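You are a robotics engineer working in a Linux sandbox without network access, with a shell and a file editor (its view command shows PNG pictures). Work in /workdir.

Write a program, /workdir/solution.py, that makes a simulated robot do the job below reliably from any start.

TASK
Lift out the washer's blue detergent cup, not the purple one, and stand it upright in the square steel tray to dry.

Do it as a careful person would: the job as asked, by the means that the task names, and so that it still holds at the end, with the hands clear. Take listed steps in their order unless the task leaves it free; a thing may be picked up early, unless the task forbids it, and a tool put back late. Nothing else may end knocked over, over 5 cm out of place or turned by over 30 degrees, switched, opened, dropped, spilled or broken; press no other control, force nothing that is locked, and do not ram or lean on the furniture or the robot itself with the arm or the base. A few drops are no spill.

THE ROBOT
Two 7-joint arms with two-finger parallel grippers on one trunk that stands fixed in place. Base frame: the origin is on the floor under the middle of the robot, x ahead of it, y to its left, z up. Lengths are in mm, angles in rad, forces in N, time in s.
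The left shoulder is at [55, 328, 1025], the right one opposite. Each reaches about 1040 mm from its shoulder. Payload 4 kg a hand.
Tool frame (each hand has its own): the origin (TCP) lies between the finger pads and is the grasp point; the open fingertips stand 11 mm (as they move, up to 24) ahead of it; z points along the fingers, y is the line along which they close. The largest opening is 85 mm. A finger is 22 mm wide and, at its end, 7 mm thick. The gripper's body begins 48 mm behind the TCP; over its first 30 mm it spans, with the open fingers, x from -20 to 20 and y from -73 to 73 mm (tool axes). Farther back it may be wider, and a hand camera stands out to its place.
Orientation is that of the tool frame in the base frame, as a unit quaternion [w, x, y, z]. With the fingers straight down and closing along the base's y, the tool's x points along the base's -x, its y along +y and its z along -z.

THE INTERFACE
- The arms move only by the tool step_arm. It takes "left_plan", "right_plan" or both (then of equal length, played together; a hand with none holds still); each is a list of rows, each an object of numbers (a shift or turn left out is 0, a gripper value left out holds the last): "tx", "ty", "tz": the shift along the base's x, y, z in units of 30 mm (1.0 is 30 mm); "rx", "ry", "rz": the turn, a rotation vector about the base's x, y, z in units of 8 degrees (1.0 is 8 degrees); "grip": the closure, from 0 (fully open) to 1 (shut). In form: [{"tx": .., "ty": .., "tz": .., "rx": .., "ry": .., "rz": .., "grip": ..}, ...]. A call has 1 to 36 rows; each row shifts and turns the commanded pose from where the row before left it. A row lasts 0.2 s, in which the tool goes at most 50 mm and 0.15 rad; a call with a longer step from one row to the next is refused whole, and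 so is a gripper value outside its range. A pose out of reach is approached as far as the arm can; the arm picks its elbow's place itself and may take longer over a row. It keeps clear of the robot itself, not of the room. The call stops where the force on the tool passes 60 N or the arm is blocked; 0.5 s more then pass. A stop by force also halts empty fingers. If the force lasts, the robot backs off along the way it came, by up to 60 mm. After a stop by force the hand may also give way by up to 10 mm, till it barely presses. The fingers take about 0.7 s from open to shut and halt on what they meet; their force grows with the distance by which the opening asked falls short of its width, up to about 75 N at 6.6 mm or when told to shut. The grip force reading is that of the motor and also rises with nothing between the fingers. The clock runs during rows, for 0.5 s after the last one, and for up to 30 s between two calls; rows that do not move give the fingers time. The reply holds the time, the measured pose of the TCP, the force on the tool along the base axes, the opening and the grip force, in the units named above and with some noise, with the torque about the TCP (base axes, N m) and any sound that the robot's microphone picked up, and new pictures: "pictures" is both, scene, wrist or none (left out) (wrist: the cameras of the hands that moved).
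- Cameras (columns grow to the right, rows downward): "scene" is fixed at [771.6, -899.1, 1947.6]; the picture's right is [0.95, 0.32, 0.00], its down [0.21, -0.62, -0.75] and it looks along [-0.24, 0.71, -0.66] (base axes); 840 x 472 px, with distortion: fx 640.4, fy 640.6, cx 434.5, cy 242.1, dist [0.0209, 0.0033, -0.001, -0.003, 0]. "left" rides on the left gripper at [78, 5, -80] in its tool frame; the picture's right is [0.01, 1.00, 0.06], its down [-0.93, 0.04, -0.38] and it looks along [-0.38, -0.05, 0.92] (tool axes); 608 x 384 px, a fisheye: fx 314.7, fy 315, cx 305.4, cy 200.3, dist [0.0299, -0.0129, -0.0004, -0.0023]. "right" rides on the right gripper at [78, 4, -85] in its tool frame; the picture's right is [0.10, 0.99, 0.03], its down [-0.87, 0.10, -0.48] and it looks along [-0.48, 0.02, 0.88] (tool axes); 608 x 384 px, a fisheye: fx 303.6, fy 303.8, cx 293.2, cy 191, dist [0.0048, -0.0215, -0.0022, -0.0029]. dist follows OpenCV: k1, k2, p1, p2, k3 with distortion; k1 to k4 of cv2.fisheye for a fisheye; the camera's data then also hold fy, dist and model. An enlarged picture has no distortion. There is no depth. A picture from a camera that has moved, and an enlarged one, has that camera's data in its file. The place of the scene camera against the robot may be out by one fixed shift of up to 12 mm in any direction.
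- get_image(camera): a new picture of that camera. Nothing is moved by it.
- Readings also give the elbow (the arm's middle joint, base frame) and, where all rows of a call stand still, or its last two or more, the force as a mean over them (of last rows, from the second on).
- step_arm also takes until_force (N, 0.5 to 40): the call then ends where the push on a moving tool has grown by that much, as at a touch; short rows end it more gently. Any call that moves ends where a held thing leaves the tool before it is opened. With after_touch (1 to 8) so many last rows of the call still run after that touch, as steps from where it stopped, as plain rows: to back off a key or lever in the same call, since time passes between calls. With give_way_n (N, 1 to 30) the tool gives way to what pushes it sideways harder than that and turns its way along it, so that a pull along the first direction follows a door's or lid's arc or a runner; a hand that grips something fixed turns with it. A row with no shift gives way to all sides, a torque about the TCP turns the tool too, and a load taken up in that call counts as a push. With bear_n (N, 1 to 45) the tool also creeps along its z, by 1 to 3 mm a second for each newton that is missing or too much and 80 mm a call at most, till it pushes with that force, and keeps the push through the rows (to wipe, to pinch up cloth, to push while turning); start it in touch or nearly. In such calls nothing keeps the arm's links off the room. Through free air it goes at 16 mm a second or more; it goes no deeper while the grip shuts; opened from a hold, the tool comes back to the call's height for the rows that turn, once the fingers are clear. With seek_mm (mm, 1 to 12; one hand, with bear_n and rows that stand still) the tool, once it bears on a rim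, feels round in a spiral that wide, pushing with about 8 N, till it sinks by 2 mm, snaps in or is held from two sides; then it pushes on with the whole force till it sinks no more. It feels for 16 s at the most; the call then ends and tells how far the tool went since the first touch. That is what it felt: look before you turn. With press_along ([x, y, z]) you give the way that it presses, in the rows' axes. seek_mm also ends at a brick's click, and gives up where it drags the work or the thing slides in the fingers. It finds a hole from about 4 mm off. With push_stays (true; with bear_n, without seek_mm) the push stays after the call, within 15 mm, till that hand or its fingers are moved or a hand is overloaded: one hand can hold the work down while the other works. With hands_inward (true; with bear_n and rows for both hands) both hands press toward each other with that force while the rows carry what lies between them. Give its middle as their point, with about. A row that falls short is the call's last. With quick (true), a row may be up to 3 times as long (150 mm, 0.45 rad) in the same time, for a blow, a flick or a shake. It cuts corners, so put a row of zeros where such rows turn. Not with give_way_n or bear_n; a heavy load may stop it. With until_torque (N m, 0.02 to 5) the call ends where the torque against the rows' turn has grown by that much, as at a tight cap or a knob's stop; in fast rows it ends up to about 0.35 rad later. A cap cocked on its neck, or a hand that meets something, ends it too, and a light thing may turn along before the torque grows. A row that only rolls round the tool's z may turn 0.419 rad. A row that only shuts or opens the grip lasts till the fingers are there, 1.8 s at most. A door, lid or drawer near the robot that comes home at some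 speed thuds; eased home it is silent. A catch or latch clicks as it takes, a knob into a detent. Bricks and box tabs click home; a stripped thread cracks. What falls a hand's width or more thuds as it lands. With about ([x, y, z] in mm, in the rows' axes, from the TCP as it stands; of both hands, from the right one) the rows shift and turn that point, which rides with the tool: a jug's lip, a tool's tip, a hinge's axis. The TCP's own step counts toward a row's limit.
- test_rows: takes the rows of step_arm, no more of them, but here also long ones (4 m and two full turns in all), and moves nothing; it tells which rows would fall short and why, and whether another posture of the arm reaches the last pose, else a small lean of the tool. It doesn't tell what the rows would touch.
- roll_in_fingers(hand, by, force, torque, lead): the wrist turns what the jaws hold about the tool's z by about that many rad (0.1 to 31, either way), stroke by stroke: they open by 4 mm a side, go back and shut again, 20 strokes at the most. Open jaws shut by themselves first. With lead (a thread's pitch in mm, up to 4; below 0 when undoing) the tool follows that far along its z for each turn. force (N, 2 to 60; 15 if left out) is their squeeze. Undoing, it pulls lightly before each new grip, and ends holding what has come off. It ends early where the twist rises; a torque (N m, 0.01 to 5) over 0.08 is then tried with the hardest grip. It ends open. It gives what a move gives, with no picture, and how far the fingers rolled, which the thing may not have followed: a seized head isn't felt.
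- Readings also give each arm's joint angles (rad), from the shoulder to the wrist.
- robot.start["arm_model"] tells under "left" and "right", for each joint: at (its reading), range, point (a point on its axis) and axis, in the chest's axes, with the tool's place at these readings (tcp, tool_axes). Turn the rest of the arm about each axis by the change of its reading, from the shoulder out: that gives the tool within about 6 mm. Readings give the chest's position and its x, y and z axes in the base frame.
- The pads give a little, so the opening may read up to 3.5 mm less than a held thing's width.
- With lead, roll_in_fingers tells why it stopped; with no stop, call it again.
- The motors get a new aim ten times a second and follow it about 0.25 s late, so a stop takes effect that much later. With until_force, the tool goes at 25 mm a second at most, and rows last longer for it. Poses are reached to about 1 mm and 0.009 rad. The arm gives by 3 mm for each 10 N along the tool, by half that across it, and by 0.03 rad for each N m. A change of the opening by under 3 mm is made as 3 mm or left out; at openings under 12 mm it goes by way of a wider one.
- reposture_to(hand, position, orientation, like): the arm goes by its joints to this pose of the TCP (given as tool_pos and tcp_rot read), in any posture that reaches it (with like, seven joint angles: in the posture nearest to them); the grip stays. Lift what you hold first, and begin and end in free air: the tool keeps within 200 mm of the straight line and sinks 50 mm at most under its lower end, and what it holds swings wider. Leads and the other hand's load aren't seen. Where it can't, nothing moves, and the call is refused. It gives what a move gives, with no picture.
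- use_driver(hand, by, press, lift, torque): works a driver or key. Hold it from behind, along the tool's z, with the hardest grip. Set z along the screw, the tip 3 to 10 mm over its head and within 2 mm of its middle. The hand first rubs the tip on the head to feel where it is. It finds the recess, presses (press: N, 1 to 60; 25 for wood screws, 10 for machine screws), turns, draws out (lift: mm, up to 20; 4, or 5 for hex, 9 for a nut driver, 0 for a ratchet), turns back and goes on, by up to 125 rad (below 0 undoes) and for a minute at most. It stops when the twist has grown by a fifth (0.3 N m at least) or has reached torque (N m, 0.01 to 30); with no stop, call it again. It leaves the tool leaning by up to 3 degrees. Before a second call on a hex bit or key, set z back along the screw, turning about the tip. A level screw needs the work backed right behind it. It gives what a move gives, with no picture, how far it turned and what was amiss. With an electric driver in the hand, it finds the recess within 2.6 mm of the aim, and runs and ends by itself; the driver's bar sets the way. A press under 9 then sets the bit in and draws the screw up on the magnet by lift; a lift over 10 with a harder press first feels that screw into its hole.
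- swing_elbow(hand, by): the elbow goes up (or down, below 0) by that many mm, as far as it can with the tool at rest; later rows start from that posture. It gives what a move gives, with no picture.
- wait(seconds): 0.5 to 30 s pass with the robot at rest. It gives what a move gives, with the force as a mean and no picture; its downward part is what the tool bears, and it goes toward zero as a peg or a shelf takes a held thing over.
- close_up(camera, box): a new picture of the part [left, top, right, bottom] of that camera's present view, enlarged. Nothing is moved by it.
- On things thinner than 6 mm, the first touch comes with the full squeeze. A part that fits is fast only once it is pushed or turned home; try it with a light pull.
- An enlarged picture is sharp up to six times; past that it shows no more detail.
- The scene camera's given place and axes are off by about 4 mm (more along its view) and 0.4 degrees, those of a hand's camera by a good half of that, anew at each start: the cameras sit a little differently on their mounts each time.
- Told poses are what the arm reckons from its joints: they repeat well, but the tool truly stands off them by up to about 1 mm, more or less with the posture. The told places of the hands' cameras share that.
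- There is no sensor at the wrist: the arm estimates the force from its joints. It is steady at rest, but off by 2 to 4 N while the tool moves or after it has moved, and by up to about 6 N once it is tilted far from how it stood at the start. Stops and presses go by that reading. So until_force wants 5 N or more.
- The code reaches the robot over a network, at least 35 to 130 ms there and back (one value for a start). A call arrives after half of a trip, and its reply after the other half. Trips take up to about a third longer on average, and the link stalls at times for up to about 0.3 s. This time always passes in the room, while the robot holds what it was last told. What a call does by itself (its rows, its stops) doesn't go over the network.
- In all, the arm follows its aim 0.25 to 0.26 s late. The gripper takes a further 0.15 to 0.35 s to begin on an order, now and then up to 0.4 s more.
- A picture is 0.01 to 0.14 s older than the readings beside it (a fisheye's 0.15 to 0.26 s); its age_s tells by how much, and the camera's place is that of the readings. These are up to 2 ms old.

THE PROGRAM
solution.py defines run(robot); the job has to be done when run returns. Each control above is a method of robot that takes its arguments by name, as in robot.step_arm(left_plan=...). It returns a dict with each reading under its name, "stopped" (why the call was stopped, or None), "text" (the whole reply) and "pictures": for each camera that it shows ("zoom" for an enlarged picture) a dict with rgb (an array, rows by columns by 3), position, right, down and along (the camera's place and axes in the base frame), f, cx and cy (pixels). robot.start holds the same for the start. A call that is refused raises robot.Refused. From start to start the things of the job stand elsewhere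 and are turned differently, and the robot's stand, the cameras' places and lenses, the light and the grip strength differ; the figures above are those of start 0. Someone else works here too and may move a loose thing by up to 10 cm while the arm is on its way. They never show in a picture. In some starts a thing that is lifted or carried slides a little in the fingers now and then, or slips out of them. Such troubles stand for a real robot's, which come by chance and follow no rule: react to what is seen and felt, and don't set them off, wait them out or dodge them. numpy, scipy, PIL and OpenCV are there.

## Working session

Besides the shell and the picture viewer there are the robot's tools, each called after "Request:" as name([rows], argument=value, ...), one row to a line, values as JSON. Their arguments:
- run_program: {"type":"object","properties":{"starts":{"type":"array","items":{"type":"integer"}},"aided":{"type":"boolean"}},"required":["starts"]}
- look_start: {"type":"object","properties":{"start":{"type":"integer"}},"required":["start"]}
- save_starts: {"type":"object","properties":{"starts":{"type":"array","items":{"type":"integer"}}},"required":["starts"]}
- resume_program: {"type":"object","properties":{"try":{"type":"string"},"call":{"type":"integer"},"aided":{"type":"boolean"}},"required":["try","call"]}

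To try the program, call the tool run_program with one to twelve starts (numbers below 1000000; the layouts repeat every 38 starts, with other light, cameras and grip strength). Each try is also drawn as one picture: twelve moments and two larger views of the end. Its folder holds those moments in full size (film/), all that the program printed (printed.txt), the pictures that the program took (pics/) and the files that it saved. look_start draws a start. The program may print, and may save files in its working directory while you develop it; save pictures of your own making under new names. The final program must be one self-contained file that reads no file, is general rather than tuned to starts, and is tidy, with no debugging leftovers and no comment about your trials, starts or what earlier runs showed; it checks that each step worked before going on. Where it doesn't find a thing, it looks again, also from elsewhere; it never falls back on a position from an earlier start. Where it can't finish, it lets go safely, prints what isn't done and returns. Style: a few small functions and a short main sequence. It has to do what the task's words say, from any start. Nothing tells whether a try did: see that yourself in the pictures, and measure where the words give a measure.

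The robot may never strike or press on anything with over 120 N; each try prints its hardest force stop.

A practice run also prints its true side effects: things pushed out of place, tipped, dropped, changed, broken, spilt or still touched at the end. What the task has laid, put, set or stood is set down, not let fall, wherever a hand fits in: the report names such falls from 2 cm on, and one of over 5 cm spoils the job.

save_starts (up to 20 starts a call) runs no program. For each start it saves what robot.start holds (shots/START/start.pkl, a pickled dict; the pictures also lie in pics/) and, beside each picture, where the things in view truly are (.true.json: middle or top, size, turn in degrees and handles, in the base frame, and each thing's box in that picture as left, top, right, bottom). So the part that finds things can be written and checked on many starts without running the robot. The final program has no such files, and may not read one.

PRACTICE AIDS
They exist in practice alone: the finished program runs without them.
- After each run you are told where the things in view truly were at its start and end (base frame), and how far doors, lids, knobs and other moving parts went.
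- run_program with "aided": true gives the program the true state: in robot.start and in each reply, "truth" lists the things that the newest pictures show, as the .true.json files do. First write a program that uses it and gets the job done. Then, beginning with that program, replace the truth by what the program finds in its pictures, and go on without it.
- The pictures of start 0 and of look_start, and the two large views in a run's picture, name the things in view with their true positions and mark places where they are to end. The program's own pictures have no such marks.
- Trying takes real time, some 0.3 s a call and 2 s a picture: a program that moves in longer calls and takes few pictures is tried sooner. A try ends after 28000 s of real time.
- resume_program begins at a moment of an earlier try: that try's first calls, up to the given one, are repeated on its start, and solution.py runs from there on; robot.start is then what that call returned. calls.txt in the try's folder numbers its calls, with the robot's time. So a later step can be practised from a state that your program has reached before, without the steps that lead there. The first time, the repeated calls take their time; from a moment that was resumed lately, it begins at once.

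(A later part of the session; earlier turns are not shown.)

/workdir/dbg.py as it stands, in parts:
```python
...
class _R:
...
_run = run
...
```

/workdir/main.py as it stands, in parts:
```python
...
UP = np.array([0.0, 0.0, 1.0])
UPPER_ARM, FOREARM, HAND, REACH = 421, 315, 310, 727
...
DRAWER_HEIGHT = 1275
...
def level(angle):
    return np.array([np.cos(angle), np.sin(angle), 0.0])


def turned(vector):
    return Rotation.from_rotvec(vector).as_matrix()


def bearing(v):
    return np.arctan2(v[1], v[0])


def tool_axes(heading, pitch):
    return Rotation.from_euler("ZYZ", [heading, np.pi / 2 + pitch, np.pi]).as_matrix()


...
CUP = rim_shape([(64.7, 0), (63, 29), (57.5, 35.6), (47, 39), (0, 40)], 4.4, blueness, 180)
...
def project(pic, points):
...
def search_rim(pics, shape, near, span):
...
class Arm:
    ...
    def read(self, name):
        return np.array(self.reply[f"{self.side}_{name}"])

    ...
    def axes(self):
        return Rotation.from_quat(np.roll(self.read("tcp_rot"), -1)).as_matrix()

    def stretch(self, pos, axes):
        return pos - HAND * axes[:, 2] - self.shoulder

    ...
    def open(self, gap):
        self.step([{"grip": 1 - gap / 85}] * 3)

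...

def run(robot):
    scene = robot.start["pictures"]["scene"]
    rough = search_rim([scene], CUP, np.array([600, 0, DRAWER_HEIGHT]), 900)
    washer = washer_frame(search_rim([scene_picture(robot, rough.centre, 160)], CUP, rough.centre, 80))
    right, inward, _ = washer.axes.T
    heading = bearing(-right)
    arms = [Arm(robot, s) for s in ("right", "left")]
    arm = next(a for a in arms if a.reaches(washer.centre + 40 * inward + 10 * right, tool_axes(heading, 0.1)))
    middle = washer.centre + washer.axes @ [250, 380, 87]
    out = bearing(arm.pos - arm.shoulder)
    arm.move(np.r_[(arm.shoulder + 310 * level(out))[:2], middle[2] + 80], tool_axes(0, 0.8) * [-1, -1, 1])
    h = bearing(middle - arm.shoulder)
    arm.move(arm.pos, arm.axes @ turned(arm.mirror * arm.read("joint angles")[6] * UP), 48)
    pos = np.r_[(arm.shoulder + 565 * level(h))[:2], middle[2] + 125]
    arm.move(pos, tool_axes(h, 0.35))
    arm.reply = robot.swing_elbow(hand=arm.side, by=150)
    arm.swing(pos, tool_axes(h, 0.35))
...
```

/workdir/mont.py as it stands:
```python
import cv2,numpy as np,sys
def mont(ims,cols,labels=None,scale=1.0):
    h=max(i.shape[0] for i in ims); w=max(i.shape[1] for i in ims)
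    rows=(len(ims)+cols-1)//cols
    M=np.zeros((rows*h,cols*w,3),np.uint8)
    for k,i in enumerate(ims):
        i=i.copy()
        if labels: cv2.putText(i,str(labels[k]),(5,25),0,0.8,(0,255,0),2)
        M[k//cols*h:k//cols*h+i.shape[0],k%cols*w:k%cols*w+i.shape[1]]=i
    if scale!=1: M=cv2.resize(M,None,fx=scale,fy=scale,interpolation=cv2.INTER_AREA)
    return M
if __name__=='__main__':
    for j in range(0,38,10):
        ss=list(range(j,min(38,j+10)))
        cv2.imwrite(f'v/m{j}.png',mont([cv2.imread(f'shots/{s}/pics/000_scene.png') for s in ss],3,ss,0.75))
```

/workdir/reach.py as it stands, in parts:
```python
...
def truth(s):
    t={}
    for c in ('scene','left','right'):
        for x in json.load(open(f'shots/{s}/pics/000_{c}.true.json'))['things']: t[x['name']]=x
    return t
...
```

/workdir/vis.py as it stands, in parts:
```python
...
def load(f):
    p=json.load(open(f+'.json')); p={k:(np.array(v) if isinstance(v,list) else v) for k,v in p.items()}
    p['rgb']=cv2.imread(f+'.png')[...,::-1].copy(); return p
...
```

View /workdir/v/a.png

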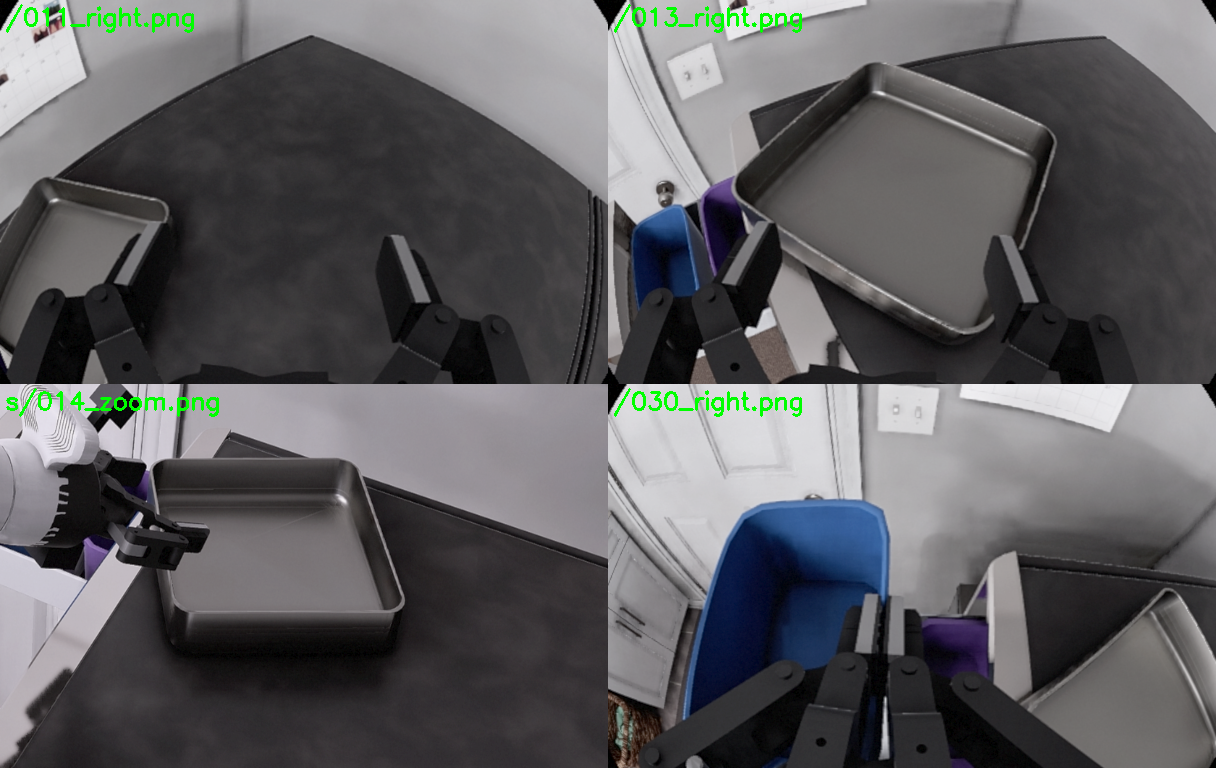

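```bash
cd /workdir && for d in runs/012_start19 runs/012_start24 runs/013_start57 runs/013_start62; do echo == $d; ls -la $d $d/pics | head -30; cat $d/printed.txt; done; for s in 42 60; do echo == $s; grep -E "^(1[5-9]|2[0-9]) " runs/013_start$s/log.txt | cut -c1-260; done
```

```text
== runs/012_start19
runs/012_start19:
total 36
drwxr-xr-x  4 agent agent  4096 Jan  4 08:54 .
drwxr-xr-x 34 agent agent  4096 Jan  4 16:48 ..
drwxr-xr-x  2 agent agent  4096 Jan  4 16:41 .link
drwxr-xr-x  2 agent agent  4096 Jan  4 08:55 pics
-rw-r--r--  1 agent agent     0 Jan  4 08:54 printed.txt
-rw-r--r--  1 agent agent 17372 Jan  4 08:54 solution.py

runs/012_start19/pics:
total 4248
drwxr-xr-x 2 agent agent   4096 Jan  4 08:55 .
drwxr-xr-x 4 agent agent   4096 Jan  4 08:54 ..
-rw-r--r-- 1 agent agent    272 Jan  1  1970 000_left.json
-rw-r--r-- 1 agent agent 319904 Jan  1  1970 000_left.png
-rw-r--r-- 1 agent agent    276 Jan  1  1970 000_right.json
-rw-r--r-- 1 agent agent 356050 Jan  1  1970 000_right.png
-rw-r--r-- 1 agent agent    275 Jan  1  1970 000_scene.json
-rw-r--r-- 1 agent agent 515755 Jan  1  1970 000_scene.png
-rw-r--r-- 1 agent agent    198 Jan  1  1970 001_zoom.json
-rw-r--r-- 1 agent agent 483109 Jan  1  1970 001_zoom.png
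-rw-r--r-- 1 agent agent    278 Jan  1  1970 009_right.json
-rw-r--r-- 1 agent agent 359149 Jan  1  1970 009_right.png
-rw-r--r-- 1 agent agent    280 Jan  1  1970 010_right.json
-rw-r--r-- 1 agent agent 358911 Jan  1  1970 010_right.png
-rw-r--r-- 1 agent agent    276 Jan  1  1970 013_right.json
-rw-r--r-- 1 agent agent 357145 Jan  1  1970 013_right.png
-rw-r--r-- 1 agent agent    197 Jan  1  1970 014_zoom.json
-rw-r--r-- 1 agent agent 464592 Jan  1  1970 014_zoom.png
-rw-r--r-- 1 agent agent    276 Jan  1  1970 016_right.json
== runs/012_start24
runs/012_start24:
total 36
drwxr-xr-x  4 agent agent  4096 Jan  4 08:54 .
drwxr-xr-x 34 agent agent  4096 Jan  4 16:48 ..
drwxr-xr-x  2 agent agent  4096 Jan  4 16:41 .link
drwxr-xr-x  2 agent agent  4096 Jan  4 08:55 pics
-rw-r--r--  1 agent agent     0 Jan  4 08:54 printed.txt
-rw-r--r--  1 agent agent 17372 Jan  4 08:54 solution.py

runs/012_start24/pics:
total 3996
drwxr-xr-x 2 agent agent   4096 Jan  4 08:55 .
drwxr-xr-x 4 agent agent   4096 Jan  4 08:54 ..
-rw-r--r-- 1 agent agent    273 Jan  1  1970 000_left.json
-rw-r--r-- 1 agent agent 309406 Jan  1  1970 000_left.png
-rw-r--r-- 1 agent agent    277 Jan  1  1970 000_right.json
-rw-r--r-- 1 agent agent 294974 Jan  1  1970 000_right.png
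-rw-r--r-- 1 agent agent    274 Jan  1  1970 000_scene.json
-rw-r--r-- 1 agent agent 594552 Jan  1  1970 000_scene.png
-rw-r--r-- 1 agent agent    197 Jan  1  1970 001_zoom.json
-rw-r--r-- 1 agent agent 529732 Jan  1  1970 001_zoom.png
-rw-r--r-- 1 agent agent    277 Jan  1  1970 009_right.json
-rw-r--r-- 1 agent agent 279476 Jan  1  1970 009_right.png
-rw-r--r-- 1 agent agent    276 Jan  1  1970 010_right.json
-rw-r--r-- 1 agent agent 276993 Jan  1  1970 010_right.png
-rw-r--r-- 1 agent agent    276 Jan  1  1970 013_right.json
-rw-r--r-- 1 agent agent 284999 Jan  1  1970 013_right.png
-rw-r--r-- 1 agent agent    197 Jan  1  1970 014_zoom.json
-rw-r--r-- 1 agent agent 559692 Jan  1  1970 014_zoom.png
-rw-r--r-- 1 agent agent    279 Jan  1  1970 016_right.json
== runs/013_start57
runs/013_start57:
total 36
drwxr-xr-x  4 agent agent  4096 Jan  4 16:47 .
drwxr-xr-x 34 agent agent  4096 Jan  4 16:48 ..
drwxr-xr-x  2 agent agent  4096 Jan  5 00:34 .link
drwxr-xr-x  2 agent agent  4096 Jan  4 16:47 pics
-rw-r--r--  1 agent agent     0 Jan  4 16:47 printed.txt
-rw-r--r--  1 agent agent 17372 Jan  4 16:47 solution.py

runs/013_start57/pics:
total 4028
drwxr-xr-x 2 agent agent   4096 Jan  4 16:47 .
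drwxr-xr-x 4 agent agent   4096 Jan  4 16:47 ..
-rw-r--r-- 1 agent agent    275 Jan  1  1970 000_left.json
-rw-r--r-- 1 agent agent 286350 Jan  1  1970 000_left.png
-rw-r--r-- 1 agent agent    276 Jan  1  1970 000_right.json
-rw-r--r-- 1 agent agent 282049 Jan  1  1970 000_right.png
-rw-r--r-- 1 agent agent    273 Jan  1  1970 000_scene.json
-rw-r--r-- 1 agent agent 626128 Jan  1  1970 000_scene.png
-rw-r--r-- 1 agent agent    197 Jan  1  1970 001_zoom.json
-rw-r--r-- 1 agent agent 597264 Jan  1  1970 001_zoom.png
-rw-r--r-- 1 agent agent    280 Jan  1  1970 009_right.json
-rw-r--r-- 1 agent agent 280800 Jan  1  1970 009_right.png
-rw-r--r-- 1 agent agent    279 Jan  1  1970 010_right.json
-rw-r--r-- 1 agent agent 275923 Jan  1  1970 010_right.png
-rw-r--r-- 1 agent agent    279 Jan  1  1970 013_right.json
-rw-r--r-- 1 agent agent 278025 Jan  1  1970 013_right.png
-rw-r--r-- 1 agent agent    194 Jan  1  1970 014_zoom.json
-rw-r--r-- 1 agent agent 582886 Jan  1  1970 014_zoom.png
-rw-r--r-- 1 agent agent    276 Jan  1  1970 016_right.json
== runs/013_start62
runs/013_start62:
total 36
drwxr-xr-x  4 agent agent  4096 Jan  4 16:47 .
drwxr-xr-x 34 agent agent  4096 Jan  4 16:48 ..
drwxr-xr-x  2 agent agent  4096 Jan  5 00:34 .link
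drwxr-xr-x  2 agent agent  4096 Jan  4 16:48 pics
-rw-r--r--  1 agent agent     0 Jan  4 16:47 printed.txt
-rw-r--r--  1 agent agent 17372 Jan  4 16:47 solution.py

runs/013_start62/pics:
total 3872
drwxr-xr-x 2 agent agent   4096 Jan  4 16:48 .
drwxr-xr-x 4 agent agent   4096 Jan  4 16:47 ..
-rw-r--r-- 1 agent agent    273 Jan  1  1970 000_left.json
-rw-r--r-- 1 agent agent 375843 Jan  1  1970 000_left.png
-rw-r--r-- 1 agent agent    275 Jan  1  1970 000_right.json
-rw-r--r-- 1 agent agent 310450 Jan  1  1970 000_right.png
-rw-r--r-- 1 agent agent    271 Jan  1  1970 000_scene.json
-rw-r--r-- 1 agent agent 500290 Jan  1  1970 000_scene.png
-rw-r--r-- 1 agent agent    197 Jan  1  1970 001_zoom.json
-rw-r--r-- 1 agent agent 481935 Jan  1  1970 001_zoom.png
-rw-r--r-- 1 agent agent    277 Jan  1  1970 009_right.json
-rw-r--r-- 1 agent agent 279903 Jan  1  1970 009_right.png
-rw-r--r-- 1 agent agent    279 Jan  1  1970 010_right.json
-rw-r--r-- 1 agent agent 275028 Jan  1  1970 010_right.png
-rw-r--r-- 1 agent agent    279 Jan  1  1970 013_right.json
-rw-r--r-- 1 agent agent 270524 Jan  1  1970 013_right.png
-rw-r--r-- 1 agent agent    196 Jan  1  1970 014_zoom.json
-rw-r--r-- 1 agent agent 477925 Jan  1  1970 014_zoom.png
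-rw-r--r-- 1 agent agent    279 Jan  1  1970 016_right.json
== 42
15 get_image cup [ 744.  126. 1240.] y-137 t0 tray [ 907. -323. 1337.] y-27 t0
16 step t 26.3 [ 694.8   51.9 1336.1] h44 p24 q [-0.   0.5 -0.8  1.   0.1  0.6  0.2] F [-1.1  2.   0.1] gap 13.3 
17 step t 27.9 [ 759.    89.2 1305.9] h43 p24 q [ 0.2  0.7 -0.7  0.8  0.2  0.7  0.2] F [0.4 0.8 2.4] gap 13.3 
18 get_image cup [ 744.  126. 1240.] y-137 t0 tray [ 907. -323. 1337.] y-27 t0
19 step t 32.6 [ 759.4   88.1 1275.6] h43 p24 q [ 0.2  0.6 -0.7  0.9  0.2  0.5  0.2] F [0.  2.3 2.5] gap 13.3 STOP stopped in row 20 (right hand): the force on the tool changed by as much as was asked; the
20 step t 33.3 [ 759.7   88.6 1276.9] h43 p24 q [ 0.1  0.7 -0.7  0.9  0.2  0.6  0.2] F [1.2 1.9 0.6] gap 13.3 
21 step t 35.1 [ 759.6   88.6 1277.4] h43 p24 q [ 0.1  0.7 -0.7  0.9  0.2  0.6  0.2] F [0.3 1.8 1.5] gap 4.3 
22 step t 36.7 [ 760.5   87.4 1331.3] h43 p24 q [ 0.2  0.7 -0.7  0.7  0.2  0.8  0.2] F [0.1 0.6 0. ] gap 0.0 STOP stopped in row 5 (right hand): the held thing left the tool; the commanded pose is now the
== 60
15 get_image cup [ 475.  286. 1249.] y-89 t0 tray [ 779. -117. 1346.] y11 t0
16 step t 27.7 [ 497.6  201.6 1340.1] h92 p24 q [ 0.6  0.5  0.3  0.8 -1.2  1.3  1.2] F [-1.5  0.5 -1.6] gap 13.7 
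17 step t 29.3 [ 512.5  274.2 1310.8] h92 p30 q [ 0.7  0.7  0.3  0.4 -1.1  1.4  0.9] F [-1.2 -0.3 -2. ] gap 13.7 
18 get_image cup [ 475.  286. 1249.] y-89 t0 tray [ 779. -117. 1346.] y11 t0
19 step t 33.7 [ 514.5  274.1 1281.4] h92 p30 q [ 0.7  0.7  0.3  0.6 -1.1  1.3  1. ] F [-0.6  1.1 -0.4] gap 14.0 STOP stopped in row 18 (right hand): the force on the tool changed by as much as was asked; the
20 step t 34.5 [ 515.   274.4 1282.9] h92 p30 q [ 0.7  0.7  0.3  0.6 -1.1  1.3  1. ] F [-1.6  1.2 -1.7] gap 13.7 
21 step t 36.3 [ 514.9  274.5 1283.3] h92 p30 q [ 0.7  0.7  0.3  0.6 -1.1  1.3  1. ] F [-1.4  0.9 -0.3] gap 4.3 
22 step t 37.9 [ 516.4  274.2 1335.6] h92 p26 q [ 0.7  0.7  0.2  0.4 -1.1  1.4  0.9] F [-2.5  0.8 -3.5] gap 0.0 STOP stopped in row 5 (right hand): the held thing left the tool; the commanded pose is now the
```

```bash
cd /workdir && for d in runs/012_start19 runs/012_start24 runs/013_start57 runs/013_start62; do ls $d/pics/*.png | xargs -n1 basename | tr '\n' ' '; echo; done; python3 -c "
import cv2,glob,numpy as np,json
from mont import mont
ims=[];L=[]
for d in ['012_start19','012_start24','013_start57','013_start62']:
  fs=sorted(glob.glob(f'runs/{d}/pics/*.png'))
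  for f in [fs[2]]+fs[-2:]:
    ims.append(cv2.resize(cv2.imread(f),(608,384)));L.append(d[4:]+' '+f.split('/')[-1])
  print(json.load(open(fs[-1][:-3]+'json'))['position'])
cv2.imwrite('v/a.png',mont(ims,3,L,0.7))
"; python3 reach.py | grep -E "^(19|24|22) "
```

```text
000_left.png 000_right.png 000_scene.png 001_zoom.png 009_right.png 010_right.png 013_right.png 014_zoom.png 016_right.png 019_right.png 022_right.png 
000_left.png 000_right.png 000_scene.png 001_zoom.png 009_right.png 010_right.png 013_right.png 014_zoom.png 016_right.png 019_right.png 022_right.png 
000_left.png 000_right.png 000_scene.png 001_zoom.png 009_right.png 010_right.png 013_right.png 014_zoom.png 016_right.png 019_right.png 022_right.png 
000_left.png 000_right.png 000_scene.png 001_zoom.png 009_right.png 010_right.png 013_right.png 014_zoom.png 016_right.png 019_right.png 022_right.png 
[579.4, 67.4, 1417.9]
[617.9, -58.6, 1419.3]
[582.8, 68.4, 1416.5]
[614.1, -66.0, 1417.2]
19 tray uv [227. 248.] dz 42.0 Rsh [ 481. -451.] Lsh [-178. -497.] R long 45 end 59 place 34 | L long None 50 end 73 place 19 201.5
22 tray uv [408. 297.] dz 42.0 Rsh [ 609. -426.] Lsh [ -51. -414.] R long 35 end 37 place 32 | L long 56 84 end 90 place 18 206.6
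24 tray uv [ 53. 269.] dz 42.0 Rsh [ 340. -507.] Lsh [-320. -530.] R long 42 end 68 place 21 | L long None 37 end 54 place 12 205.3
```

View /workdir/v/a.png

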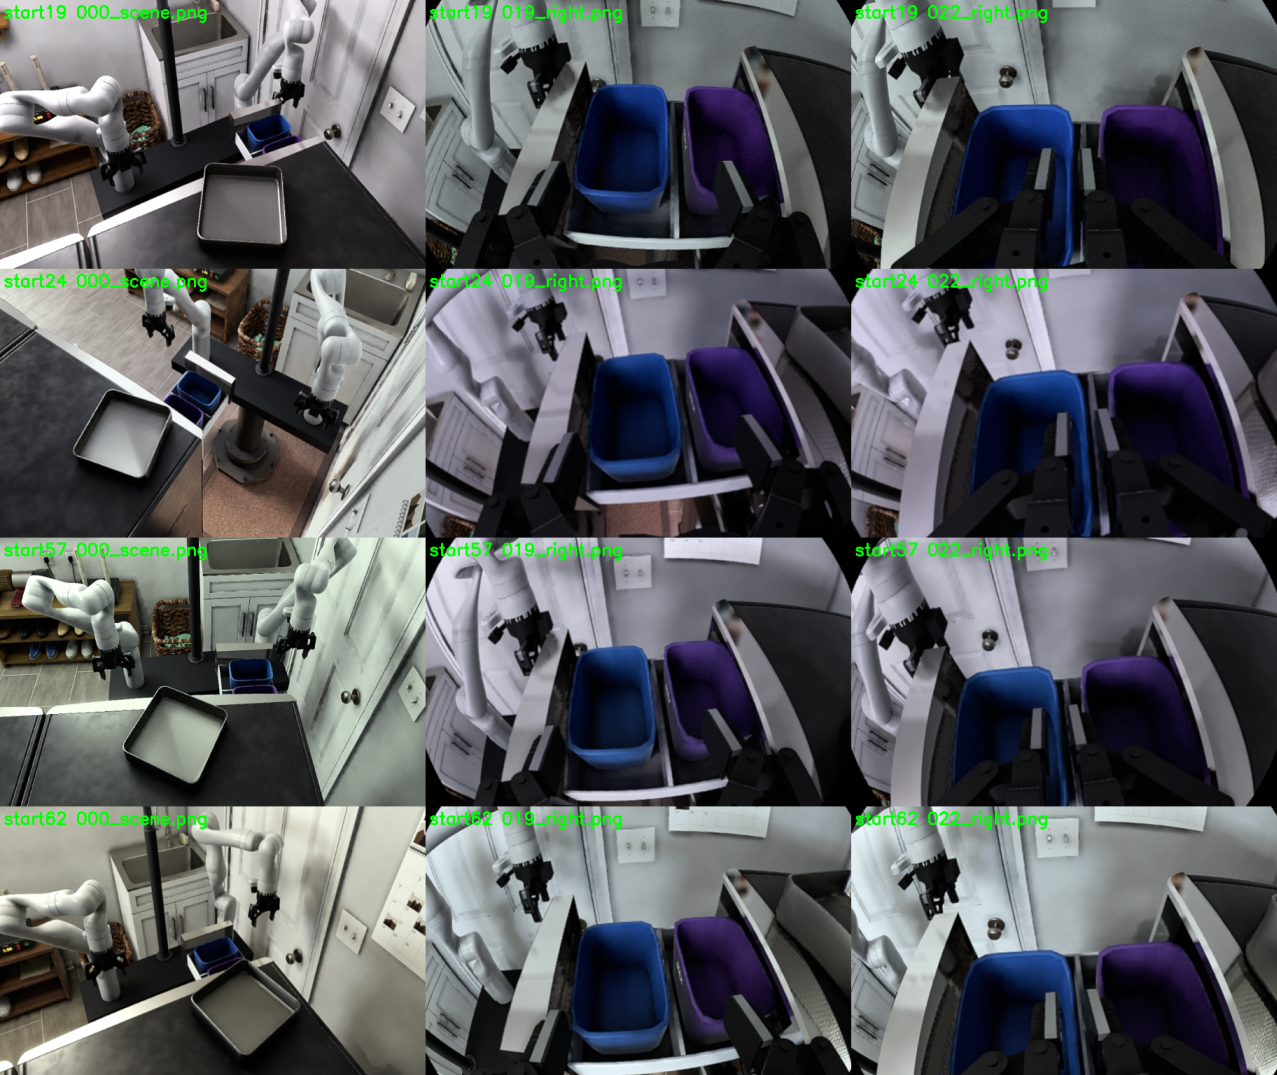

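```bash
cd /workdir && python3 - <<'E'
s=open('dbg.py').read()
i=s.index('def run(robot):')
s=s[:i]+'''def run(robot):
    import contextlib, traceback
    with open('log.txt', 'w', buffering=1) as buf, contextlib.redirect_stdout(buf):
        try: _run(_R(robot))
        except Exception: print('CRASH', traceback.format_exc()[-600:])
    print('\\n'.join(l[:200] for l in open('log.txt').read().split('\\n') if l and not l[0].isdigit() and l[0] != ' '))
'''
open('dbg.py','w').write(s)
E
cat main.py dbg.py > solution.py
```

```text
(no output)
```

Request:
run_program(starts=[57,62], aided=true)

```text
start 57: the program ran to its end; ended at 37 s after 22 calls; force stops 0; side effects: detergent cup was let fall 3 cm into its place; picture: runs/014_start57/film.png
truly, at the start (base frame, mm): detergent cup middle [543.0, 118.0, 1240.0], turned -94.0 degrees; steel tray middle [775.0, -126.0, 1337.0], turned -122.0 degrees; washer dispenser drawer middle [513.0, 106.0, 1240.0], slid to 201.5 (shut 0.0, open 215.0); softener cup middle [645.0, 111.0, 1240.0], turned -94.0 degrees; light switch middle [603.0, 653.0, 1184.0], turned to 25.0 degrees (shut -25.0, open 25.0); washer door middle [644.0, -131.0, 891.0], turned to 0.0 degrees (shut 0.0, open 105.0); exhaust fan switch middle [649.0, 650.0, 1176.0], turned to -25.0 degrees (shut -25.0, open 25.0)
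truly, at the end (base frame, mm): detergent cup middle [548.0, 110.0, 1240.0], turned -91.0 degrees; steel tray middle [775.0, -126.0, 1337.0], turned -122.0 degrees; washer dispenser drawer middle [513.0, 106.0, 1240.0], slid to 201.5 (shut 0.0, open 215.0); softener cup middle [645.0, 111.0, 1240.0], turned -94.0 degrees; light switch middle [603.0, 653.0, 1184.0], turned to 25.0 degrees (shut -25.0, open 25.0); exhaust fan switch middle [649.0, 650.0, 1176.0], turned to -25.0 degrees (shut -25.0, open 25.0)
truly, parts that move: washer dispenser drawer slides from 0 (shut) to 215 (open) mm: 201.5 at the start, 201.5 to 201.5 on the way, 201.5 at the end; light switch turns from -25 (shut) to 25 (open) degrees: 25 at the start, 25 to 25 on the way, 25 at the end; washer door turns from 0 (shut) to 105 (open) degrees: 0 at the start, 0 to 0 on the way, 0 at the end; exhaust fan switch turns from -25 (shut) to 25 (open) degrees: -25 at the start, -25 to -25 on the way, -25 at the end; washer start button slides from 0 (shut) to 2 (open) mm: -0 at the start, -0 to -0 on the way, -0 at the end; washer signal button slides from 0 (shut) to 2 (open) mm: -0 at the start, -0 to -0 on the way, -0 at the end; washer spin speed button slides from 0 (shut) to 2 (open) mm: -0 at the start, -0 to -0 on the way, -0 at the end; washer temperature button slides from 0 (shut) to 2 (open) mm: -0 at the start, -0 to -0 on the way, -0 at the end
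squint [0.8 0.6] [11.7 13.5]
pitch 30.0 275.0
hold [12. 40. -1.]
CRASH eback (most recent call last):
<run_path>.Setback: stopped in row 5 (right hand): the held thing left the tool; the commanded pose is now the measured one

start 62: the simulator could not run this start; take another
```

```bash
cd /workdir && for d in runs/014_start57 runs/014_start62; do tail -n 14 $d/log.txt | cut -c1-260; done
```

```text
CRASH eback (most recent call last):
  File "solution.py", line 382, in run
    try: _run(_R(robot))
         ~~~~^^^^^^^^^^^
  File "solution.py", line 309, in run
    arm.move(arm.pos + 55 * UP + 2 * inward, axes, 12)
    ~~~~~~~~^^^^^^^^^^^^^^^^^^^^^^^^^^^^^^^^^^^^^^^^^^
  File "solution.py", line 192, in move
    self.check_at(pos)
    ~~~~~~~~~~~~~^^^^^
  File "solution.py", line 188, in check_at
    raise Setback(self.reply["stopped"] or "the hand fell short of its aim")
<run_path>.Setback: stopped in row 5 (right hand): the held thing left the tool; the commanded pose is now the measured one

     fit_rim  cup 1 [ 578.3  -13.  1281.2] yaw 88.7 tilt 0.0 score 0.68 err [-0.7 -5.   1.2] yaw 0.7 truetilt 0
     fit_rim  cup 1 [ 578.3  -13.  1281.2] yaw 88.7 tilt 0.0 score 0.68 err [-0.7 -5.   1.2] yaw 0.7 truetilt 0
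14 step t 24.9 [ 594.2  -97.5 1340.8] h89 p24 q [-0.2  0.6 -0.4  0.7 -0.9  1.6  1.3] F [ 1.8 -1.6  0.3] gap 85.3 
15 get_image cup [ 579.   -8. 1247.] y-92 t0 tray [ 846.  -70. 1344.] y103 t0
     fit_rim  cup 2 [ 578.3  -14.  1282.4] yaw 88.6 tilt 0.0 score 0.68 err [-0.7 -6.   2.4] yaw 0.6 truetilt 0
pitch 26.0 265.0
16 step t 27.2 [ 594.4  -98.  1340.7] h89 p24 q [-0.2  0.6 -0.4  0.7 -0.9  1.6  1.3] F [ 2.5 -1.   0.1] gap 13.6 
17 step t 28.5 [ 617.5  -26.7 1312. ] h89 p26 q [-0.1  0.7 -0.4  0.7 -0.8  1.5  1.2] F [ 1.8 -3.2  1.1] gap 13.6 
18 get_image cup [ 579.   -8. 1247.] y-92 t0 tray [ 846.  -70. 1344.] y103 t0
19 step t 32.7 [ 617.5  -26.3 1281.5] h88 p26 q [-0.1  0.6 -0.4  0.8 -0.9  1.5  1.3] F [ 0.3 -1.1  0.8] gap 13.6 STOP stopped in row 18 (right hand): the force on the tool changed by as much as was asked; the
20 step t 33.5 [ 617.3  -26.1 1282.7] h89 p26 q [-0.1  0.6 -0.4  0.8 -0.9  1.5  1.3] F [ 1.3 -1.5  0. ] gap 13.6 
21 step t 35.2 [ 617.   -26.9 1283.5] h89 p26 q [-0.1  0.6 -0.4  0.8 -0.9  1.5  1.3] F [ 1.4 -1.3  2.9] gap 5.1 
hold [12.  40.  -1.1]
22 step t 36.8 [ 619.7  -27.3 1338. ] h88 p26 q [-0.   0.7 -0.3  0.5 -0.9  1.6  1.1] F [ 2.1 -0.7 -0.5] gap 5.1 
```

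```bash
cd /workdir && ps aux --sort=-%cpu | head -8 | cut -c1-200; nproc; python3 - <<'E'
import numpy as np, pickle
from main import *
from reach import truth
class R: pass
r=R(); r.start=pickle.load(open('shots/24/start.pkl','rb'))
a=Arm(r,'right'); h=np.radians(88.6)
print('least stretch along the retreat', min(norm(a.stretch(np.array([620,-27,1465.])-k*level(h),tool_axes(h,np.radians(26)-.12))) for k in range(0,1000,5)).round(), '>', REACH)
for s in range(38):
    t=truth(s);c=t['detergent cup']
    r.start=pickle.load(open(f'shots/{s}/start.pkl','rb'))
    h=np.radians(c['yaw']+180);A=turned(h*UP);C=np.array(c['centre'])+33*UP
    p=t.get('softener cup') or truth(1000+(s-1000)%38).get('softener cup')
    g=((np.array(p['centre'])-c['centre'])@A).round()[:2].tolist()+[p['yaw']-c['yaw']] if p else None
    print(s,g,c.get('size'),t['steel tray'].get('size'),[int(norm(Arm(r,k).stretch(C+A@[-12,-40,20],tool_axes(h,.2)))) for k in('right','left')],end=' | ' if s%2==0 else '\n')
E
```

```text
USER       PID %CPU %MEM    VSZ   RSS TTY      STAT START   TIME COMMAND
root         1  0.2  0.3  65116 13192 ?        S<Ll Jan04   3:19 /process_api --firecracker-init --addr 0.0.0.0:2024 --max-ws-buffer-size 32768 --block-local-connections --log-vsock-port 5002 --contro
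root      3747  0.1  0.0      0     0 ?        I    08:24   0:00 [kdamond.0]
root      3363  0.0  0.0      0     0 ?        I    Jan04   0:02 [kworker/0:2-virtio_vsock]
root        41  0.0  0.0      0     0 ?        S    Jan04   0:04 [kcompactd0]
root      3369  0.0  0.0      0     0 ?        I    00:34   0:01 [kworker/1:1-virtio_vsock]
root        15  0.0  0.0      0     0 ?        I    Jan04   0:03 [rcu_preempt]
2
least stretch along the retreat 774.0 > 727
0 None [134.0, 84.0, 66.0] [200.0, 200.0, 45.0] [595, 780] | 1 None [134.0, 84.0, 66.0] [200.0, 200.0, 45.0] [671, 753]
2 None [134.0, 84.0, 66.0] [200.0, 200.0, 45.0] [673, 752] | 3 None [134.0, 84.0, 66.0] [200.0, 200.0, 45.0] [563, 757]
4 None [134.0, 84.0, 66.0] [200.0, 200.0, 45.0] [619, 735] | 5 None [134.0, 84.0, 66.0] [200.0, 200.0, 45.0] [707, 756]
6 None [134.0, 84.0, 66.0] [200.0, 200.0, 45.0] [597, 727] | 7 None [134.0, 84.0, 66.0] [200.0, 200.0, 45.0] [631, 758]
8 None [134.0, 84.0, 66.0] [200.0, 200.0, 45.0] [641, 711] | 9 None [134.0, 84.0, 66.0] [200.0, 200.0, 45.0] [664, 753]
10 None [134.0, 84.0, 66.0] [200.0, 200.0, 45.0] [697, 754] | 11 [-0.0, -102.0, 0.0] [134.0, 84.0, 66.0] [200.0, 200.0, 45.0] [457, 899]
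12 None [134.0, 84.0, 66.0] [200.0, 200.0, 45.0] [674, 727] | 13 None [134.0, 84.0, 66.0] [200.0, 200.0, 45.0] [641, 772]
14 None [134.0, 84.0, 66.0] [200.0, 200.0, 45.0] [661, 790] | 15 None [134.0, 84.0, 66.0] [200.0, 200.0, 45.0] [642, 773]
16 None [134.0, 84.0, 66.0] [200.0, 200.0, 45.0] [634, 752] | 17 None [134.0, 84.0, 66.0] [200.0, 200.0, 45.0] [606, 746]
18 None [134.0, 84.0, 66.0] [200.0, 200.0, 45.0] [651, 753] | 19 [0.0, -102.0, 0.0] [134.0, 84.0, 66.0] [200.0, 200.0, 45.0] [613, 800]
20 None [134.0, 84.0, 66.0] [200.0, 200.0, 45.0] [663, 759] | 21 None [134.0, 84.0, 66.0] [200.0, 200.0, 45.0] [629, 755]
22 [0.0, -102.0, 0.0] [134.0, 84.0, 66.0] [200.0, 200.0, 45.0] [646, 675] | 23 [1.0, -102.0, 0.0] [134.0, 84.0, 66.0] [200.0, 200.0, 45.0] [813, 555]
24 None [134.0, 84.0, 66.0] [200.0, 200.0, 45.0] [643, 917] | 25 None [134.0, 84.0, 66.0] [200.0, 200.0, 45.0] [596, 770]
26 None [134.0, 84.0, 66.0] [200.0, 200.0, 45.0] [637, 737] | 27 None [134.0, 84.0, 66.0] [200.0, 200.0, 45.0] [626, 706]
28 [-18.0, -104.0, -2.0] [134.0, 84.0, 66.0] [200.0, 200.0, 45.0] [904, 549] | 29 None [134.0, 84.0, 66.0] [200.0, 200.0, 45.0] [706, 719]
30 None [134.0, 84.0, 66.0] [200.0, 200.0, 45.0] [618, 744] | 31 [-0.0, -102.0, 0.0] [134.0, 84.0, 66.0] [200.0, 200.0, 45.0] [625, 678]
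32 None [134.0, 84.0, 66.0] [200.0, 200.0, 45.0] [631, 729] | 33 None [134.0, 84.0, 66.0] [200.0, 200.0, 45.0] [696, 740]
34 [1.0, -102.0, 0.0] [134.0, 84.0, 66.0] [200.0, 200.0, 45.0] [465, 929] | 35 [1.0, -102.0, 0.0] [134.0, 84.0, 66.0] [200.0, 200.0, 45.0] [464, 944]
36 None [134.0, 84.0, 66.0] [200.0, 200.0, 45.0] [621, 722] | 37 None [134.0, 84.0, 66.0] [200.0, 200.0, 45.0] [700, 724]
```

```bash
cd /workdir && cp main.py main_v1.py && python3 - <<'E'
import numpy as np, pickle, glob, time
from main import *
from reach import truth
out=[]
for d in sorted(glob.glob('shots/*'),key=lambda d:int(d[6:])):
    s=int(d[6:]); st=pickle.load(open(d+'/start.pkl','rb')); c=truth(s)['detergent cup']
    sc=st['pictures']['scene']; t0=time.time()
    r=search_rim([sc],CUP,np.array([600,0,DRAWER_HEIGHT]),900); dt=time.time()-t0
    C=np.array(c['centre'])+33*UP
    uv=project(sc,C[None])[0].astype(int); im=sc['rgb'].copy(); im[max(0,uv[1]-70):uv[1]+70,max(0,uv[0]-80):uv[0]+80]=100
    f=search_rim([{**sc,'rgb':im}],CUP,np.array([600,0,DRAWER_HEIGHT]),900)
    out.append((s,norm((r.centre-C)[:2]),(np.degrees(bearing(r.axes[:,0]))-c['yaw']+90)%180-90,r.score,f.score,dt))
o=np.array(out);np.set_printoptions(precision=2,suppress=True)
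print(o[np.argsort(-o[:,1])[:6]]);print(o[np.argsort(-abs(o[:,2]))[:4]]);print(o[np.argsort(o[:,3])[:5]]);print(o[np.argsort(-o[:,4])[:5]])
E
```

```text
[[1010.     33.      1.      0.64    0.06    2.35]
 [1004.     30.      2.      0.56    0.      2.28]
 [  16.     26.      2.      0.58    0.      2.45]
 [  22.     23.26    1.      0.64    0.09    2.36]
 [1003.     21.59    0.      0.73    0.      2.37]
 [  31.     21.38    0.      0.65    0.07    2.43]]
[[1011.     18.97    7.      0.23    0.      2.38]
 [   0.     11.7     3.      0.57    0.1     2.66]
 [  23.      6.      3.      0.4     0.      2.38]
 [1027.     18.38    3.      0.54    0.      2.33]]
[[1011.     18.97    7.      0.23    0.      2.38]
 [  36.      7.21    2.      0.37    0.04    2.38]
 [1016.     19.42    1.      0.37    0.      2.31]
 [  23.      6.      3.      0.4     0.      2.38]
 [1033.     21.1    -2.      0.41    0.      2.34]]
[[   9.      6.71    1.      0.77    0.17    2.49]
 [   2.      4.24    0.      0.81    0.17    2.63]
 [   6.      7.07   -1.      0.75    0.16    2.45]
 [1032.     13.04   -1.      0.58    0.16    2.43]
 [1035.     12.37    1.      0.76    0.14    2.42]]
```

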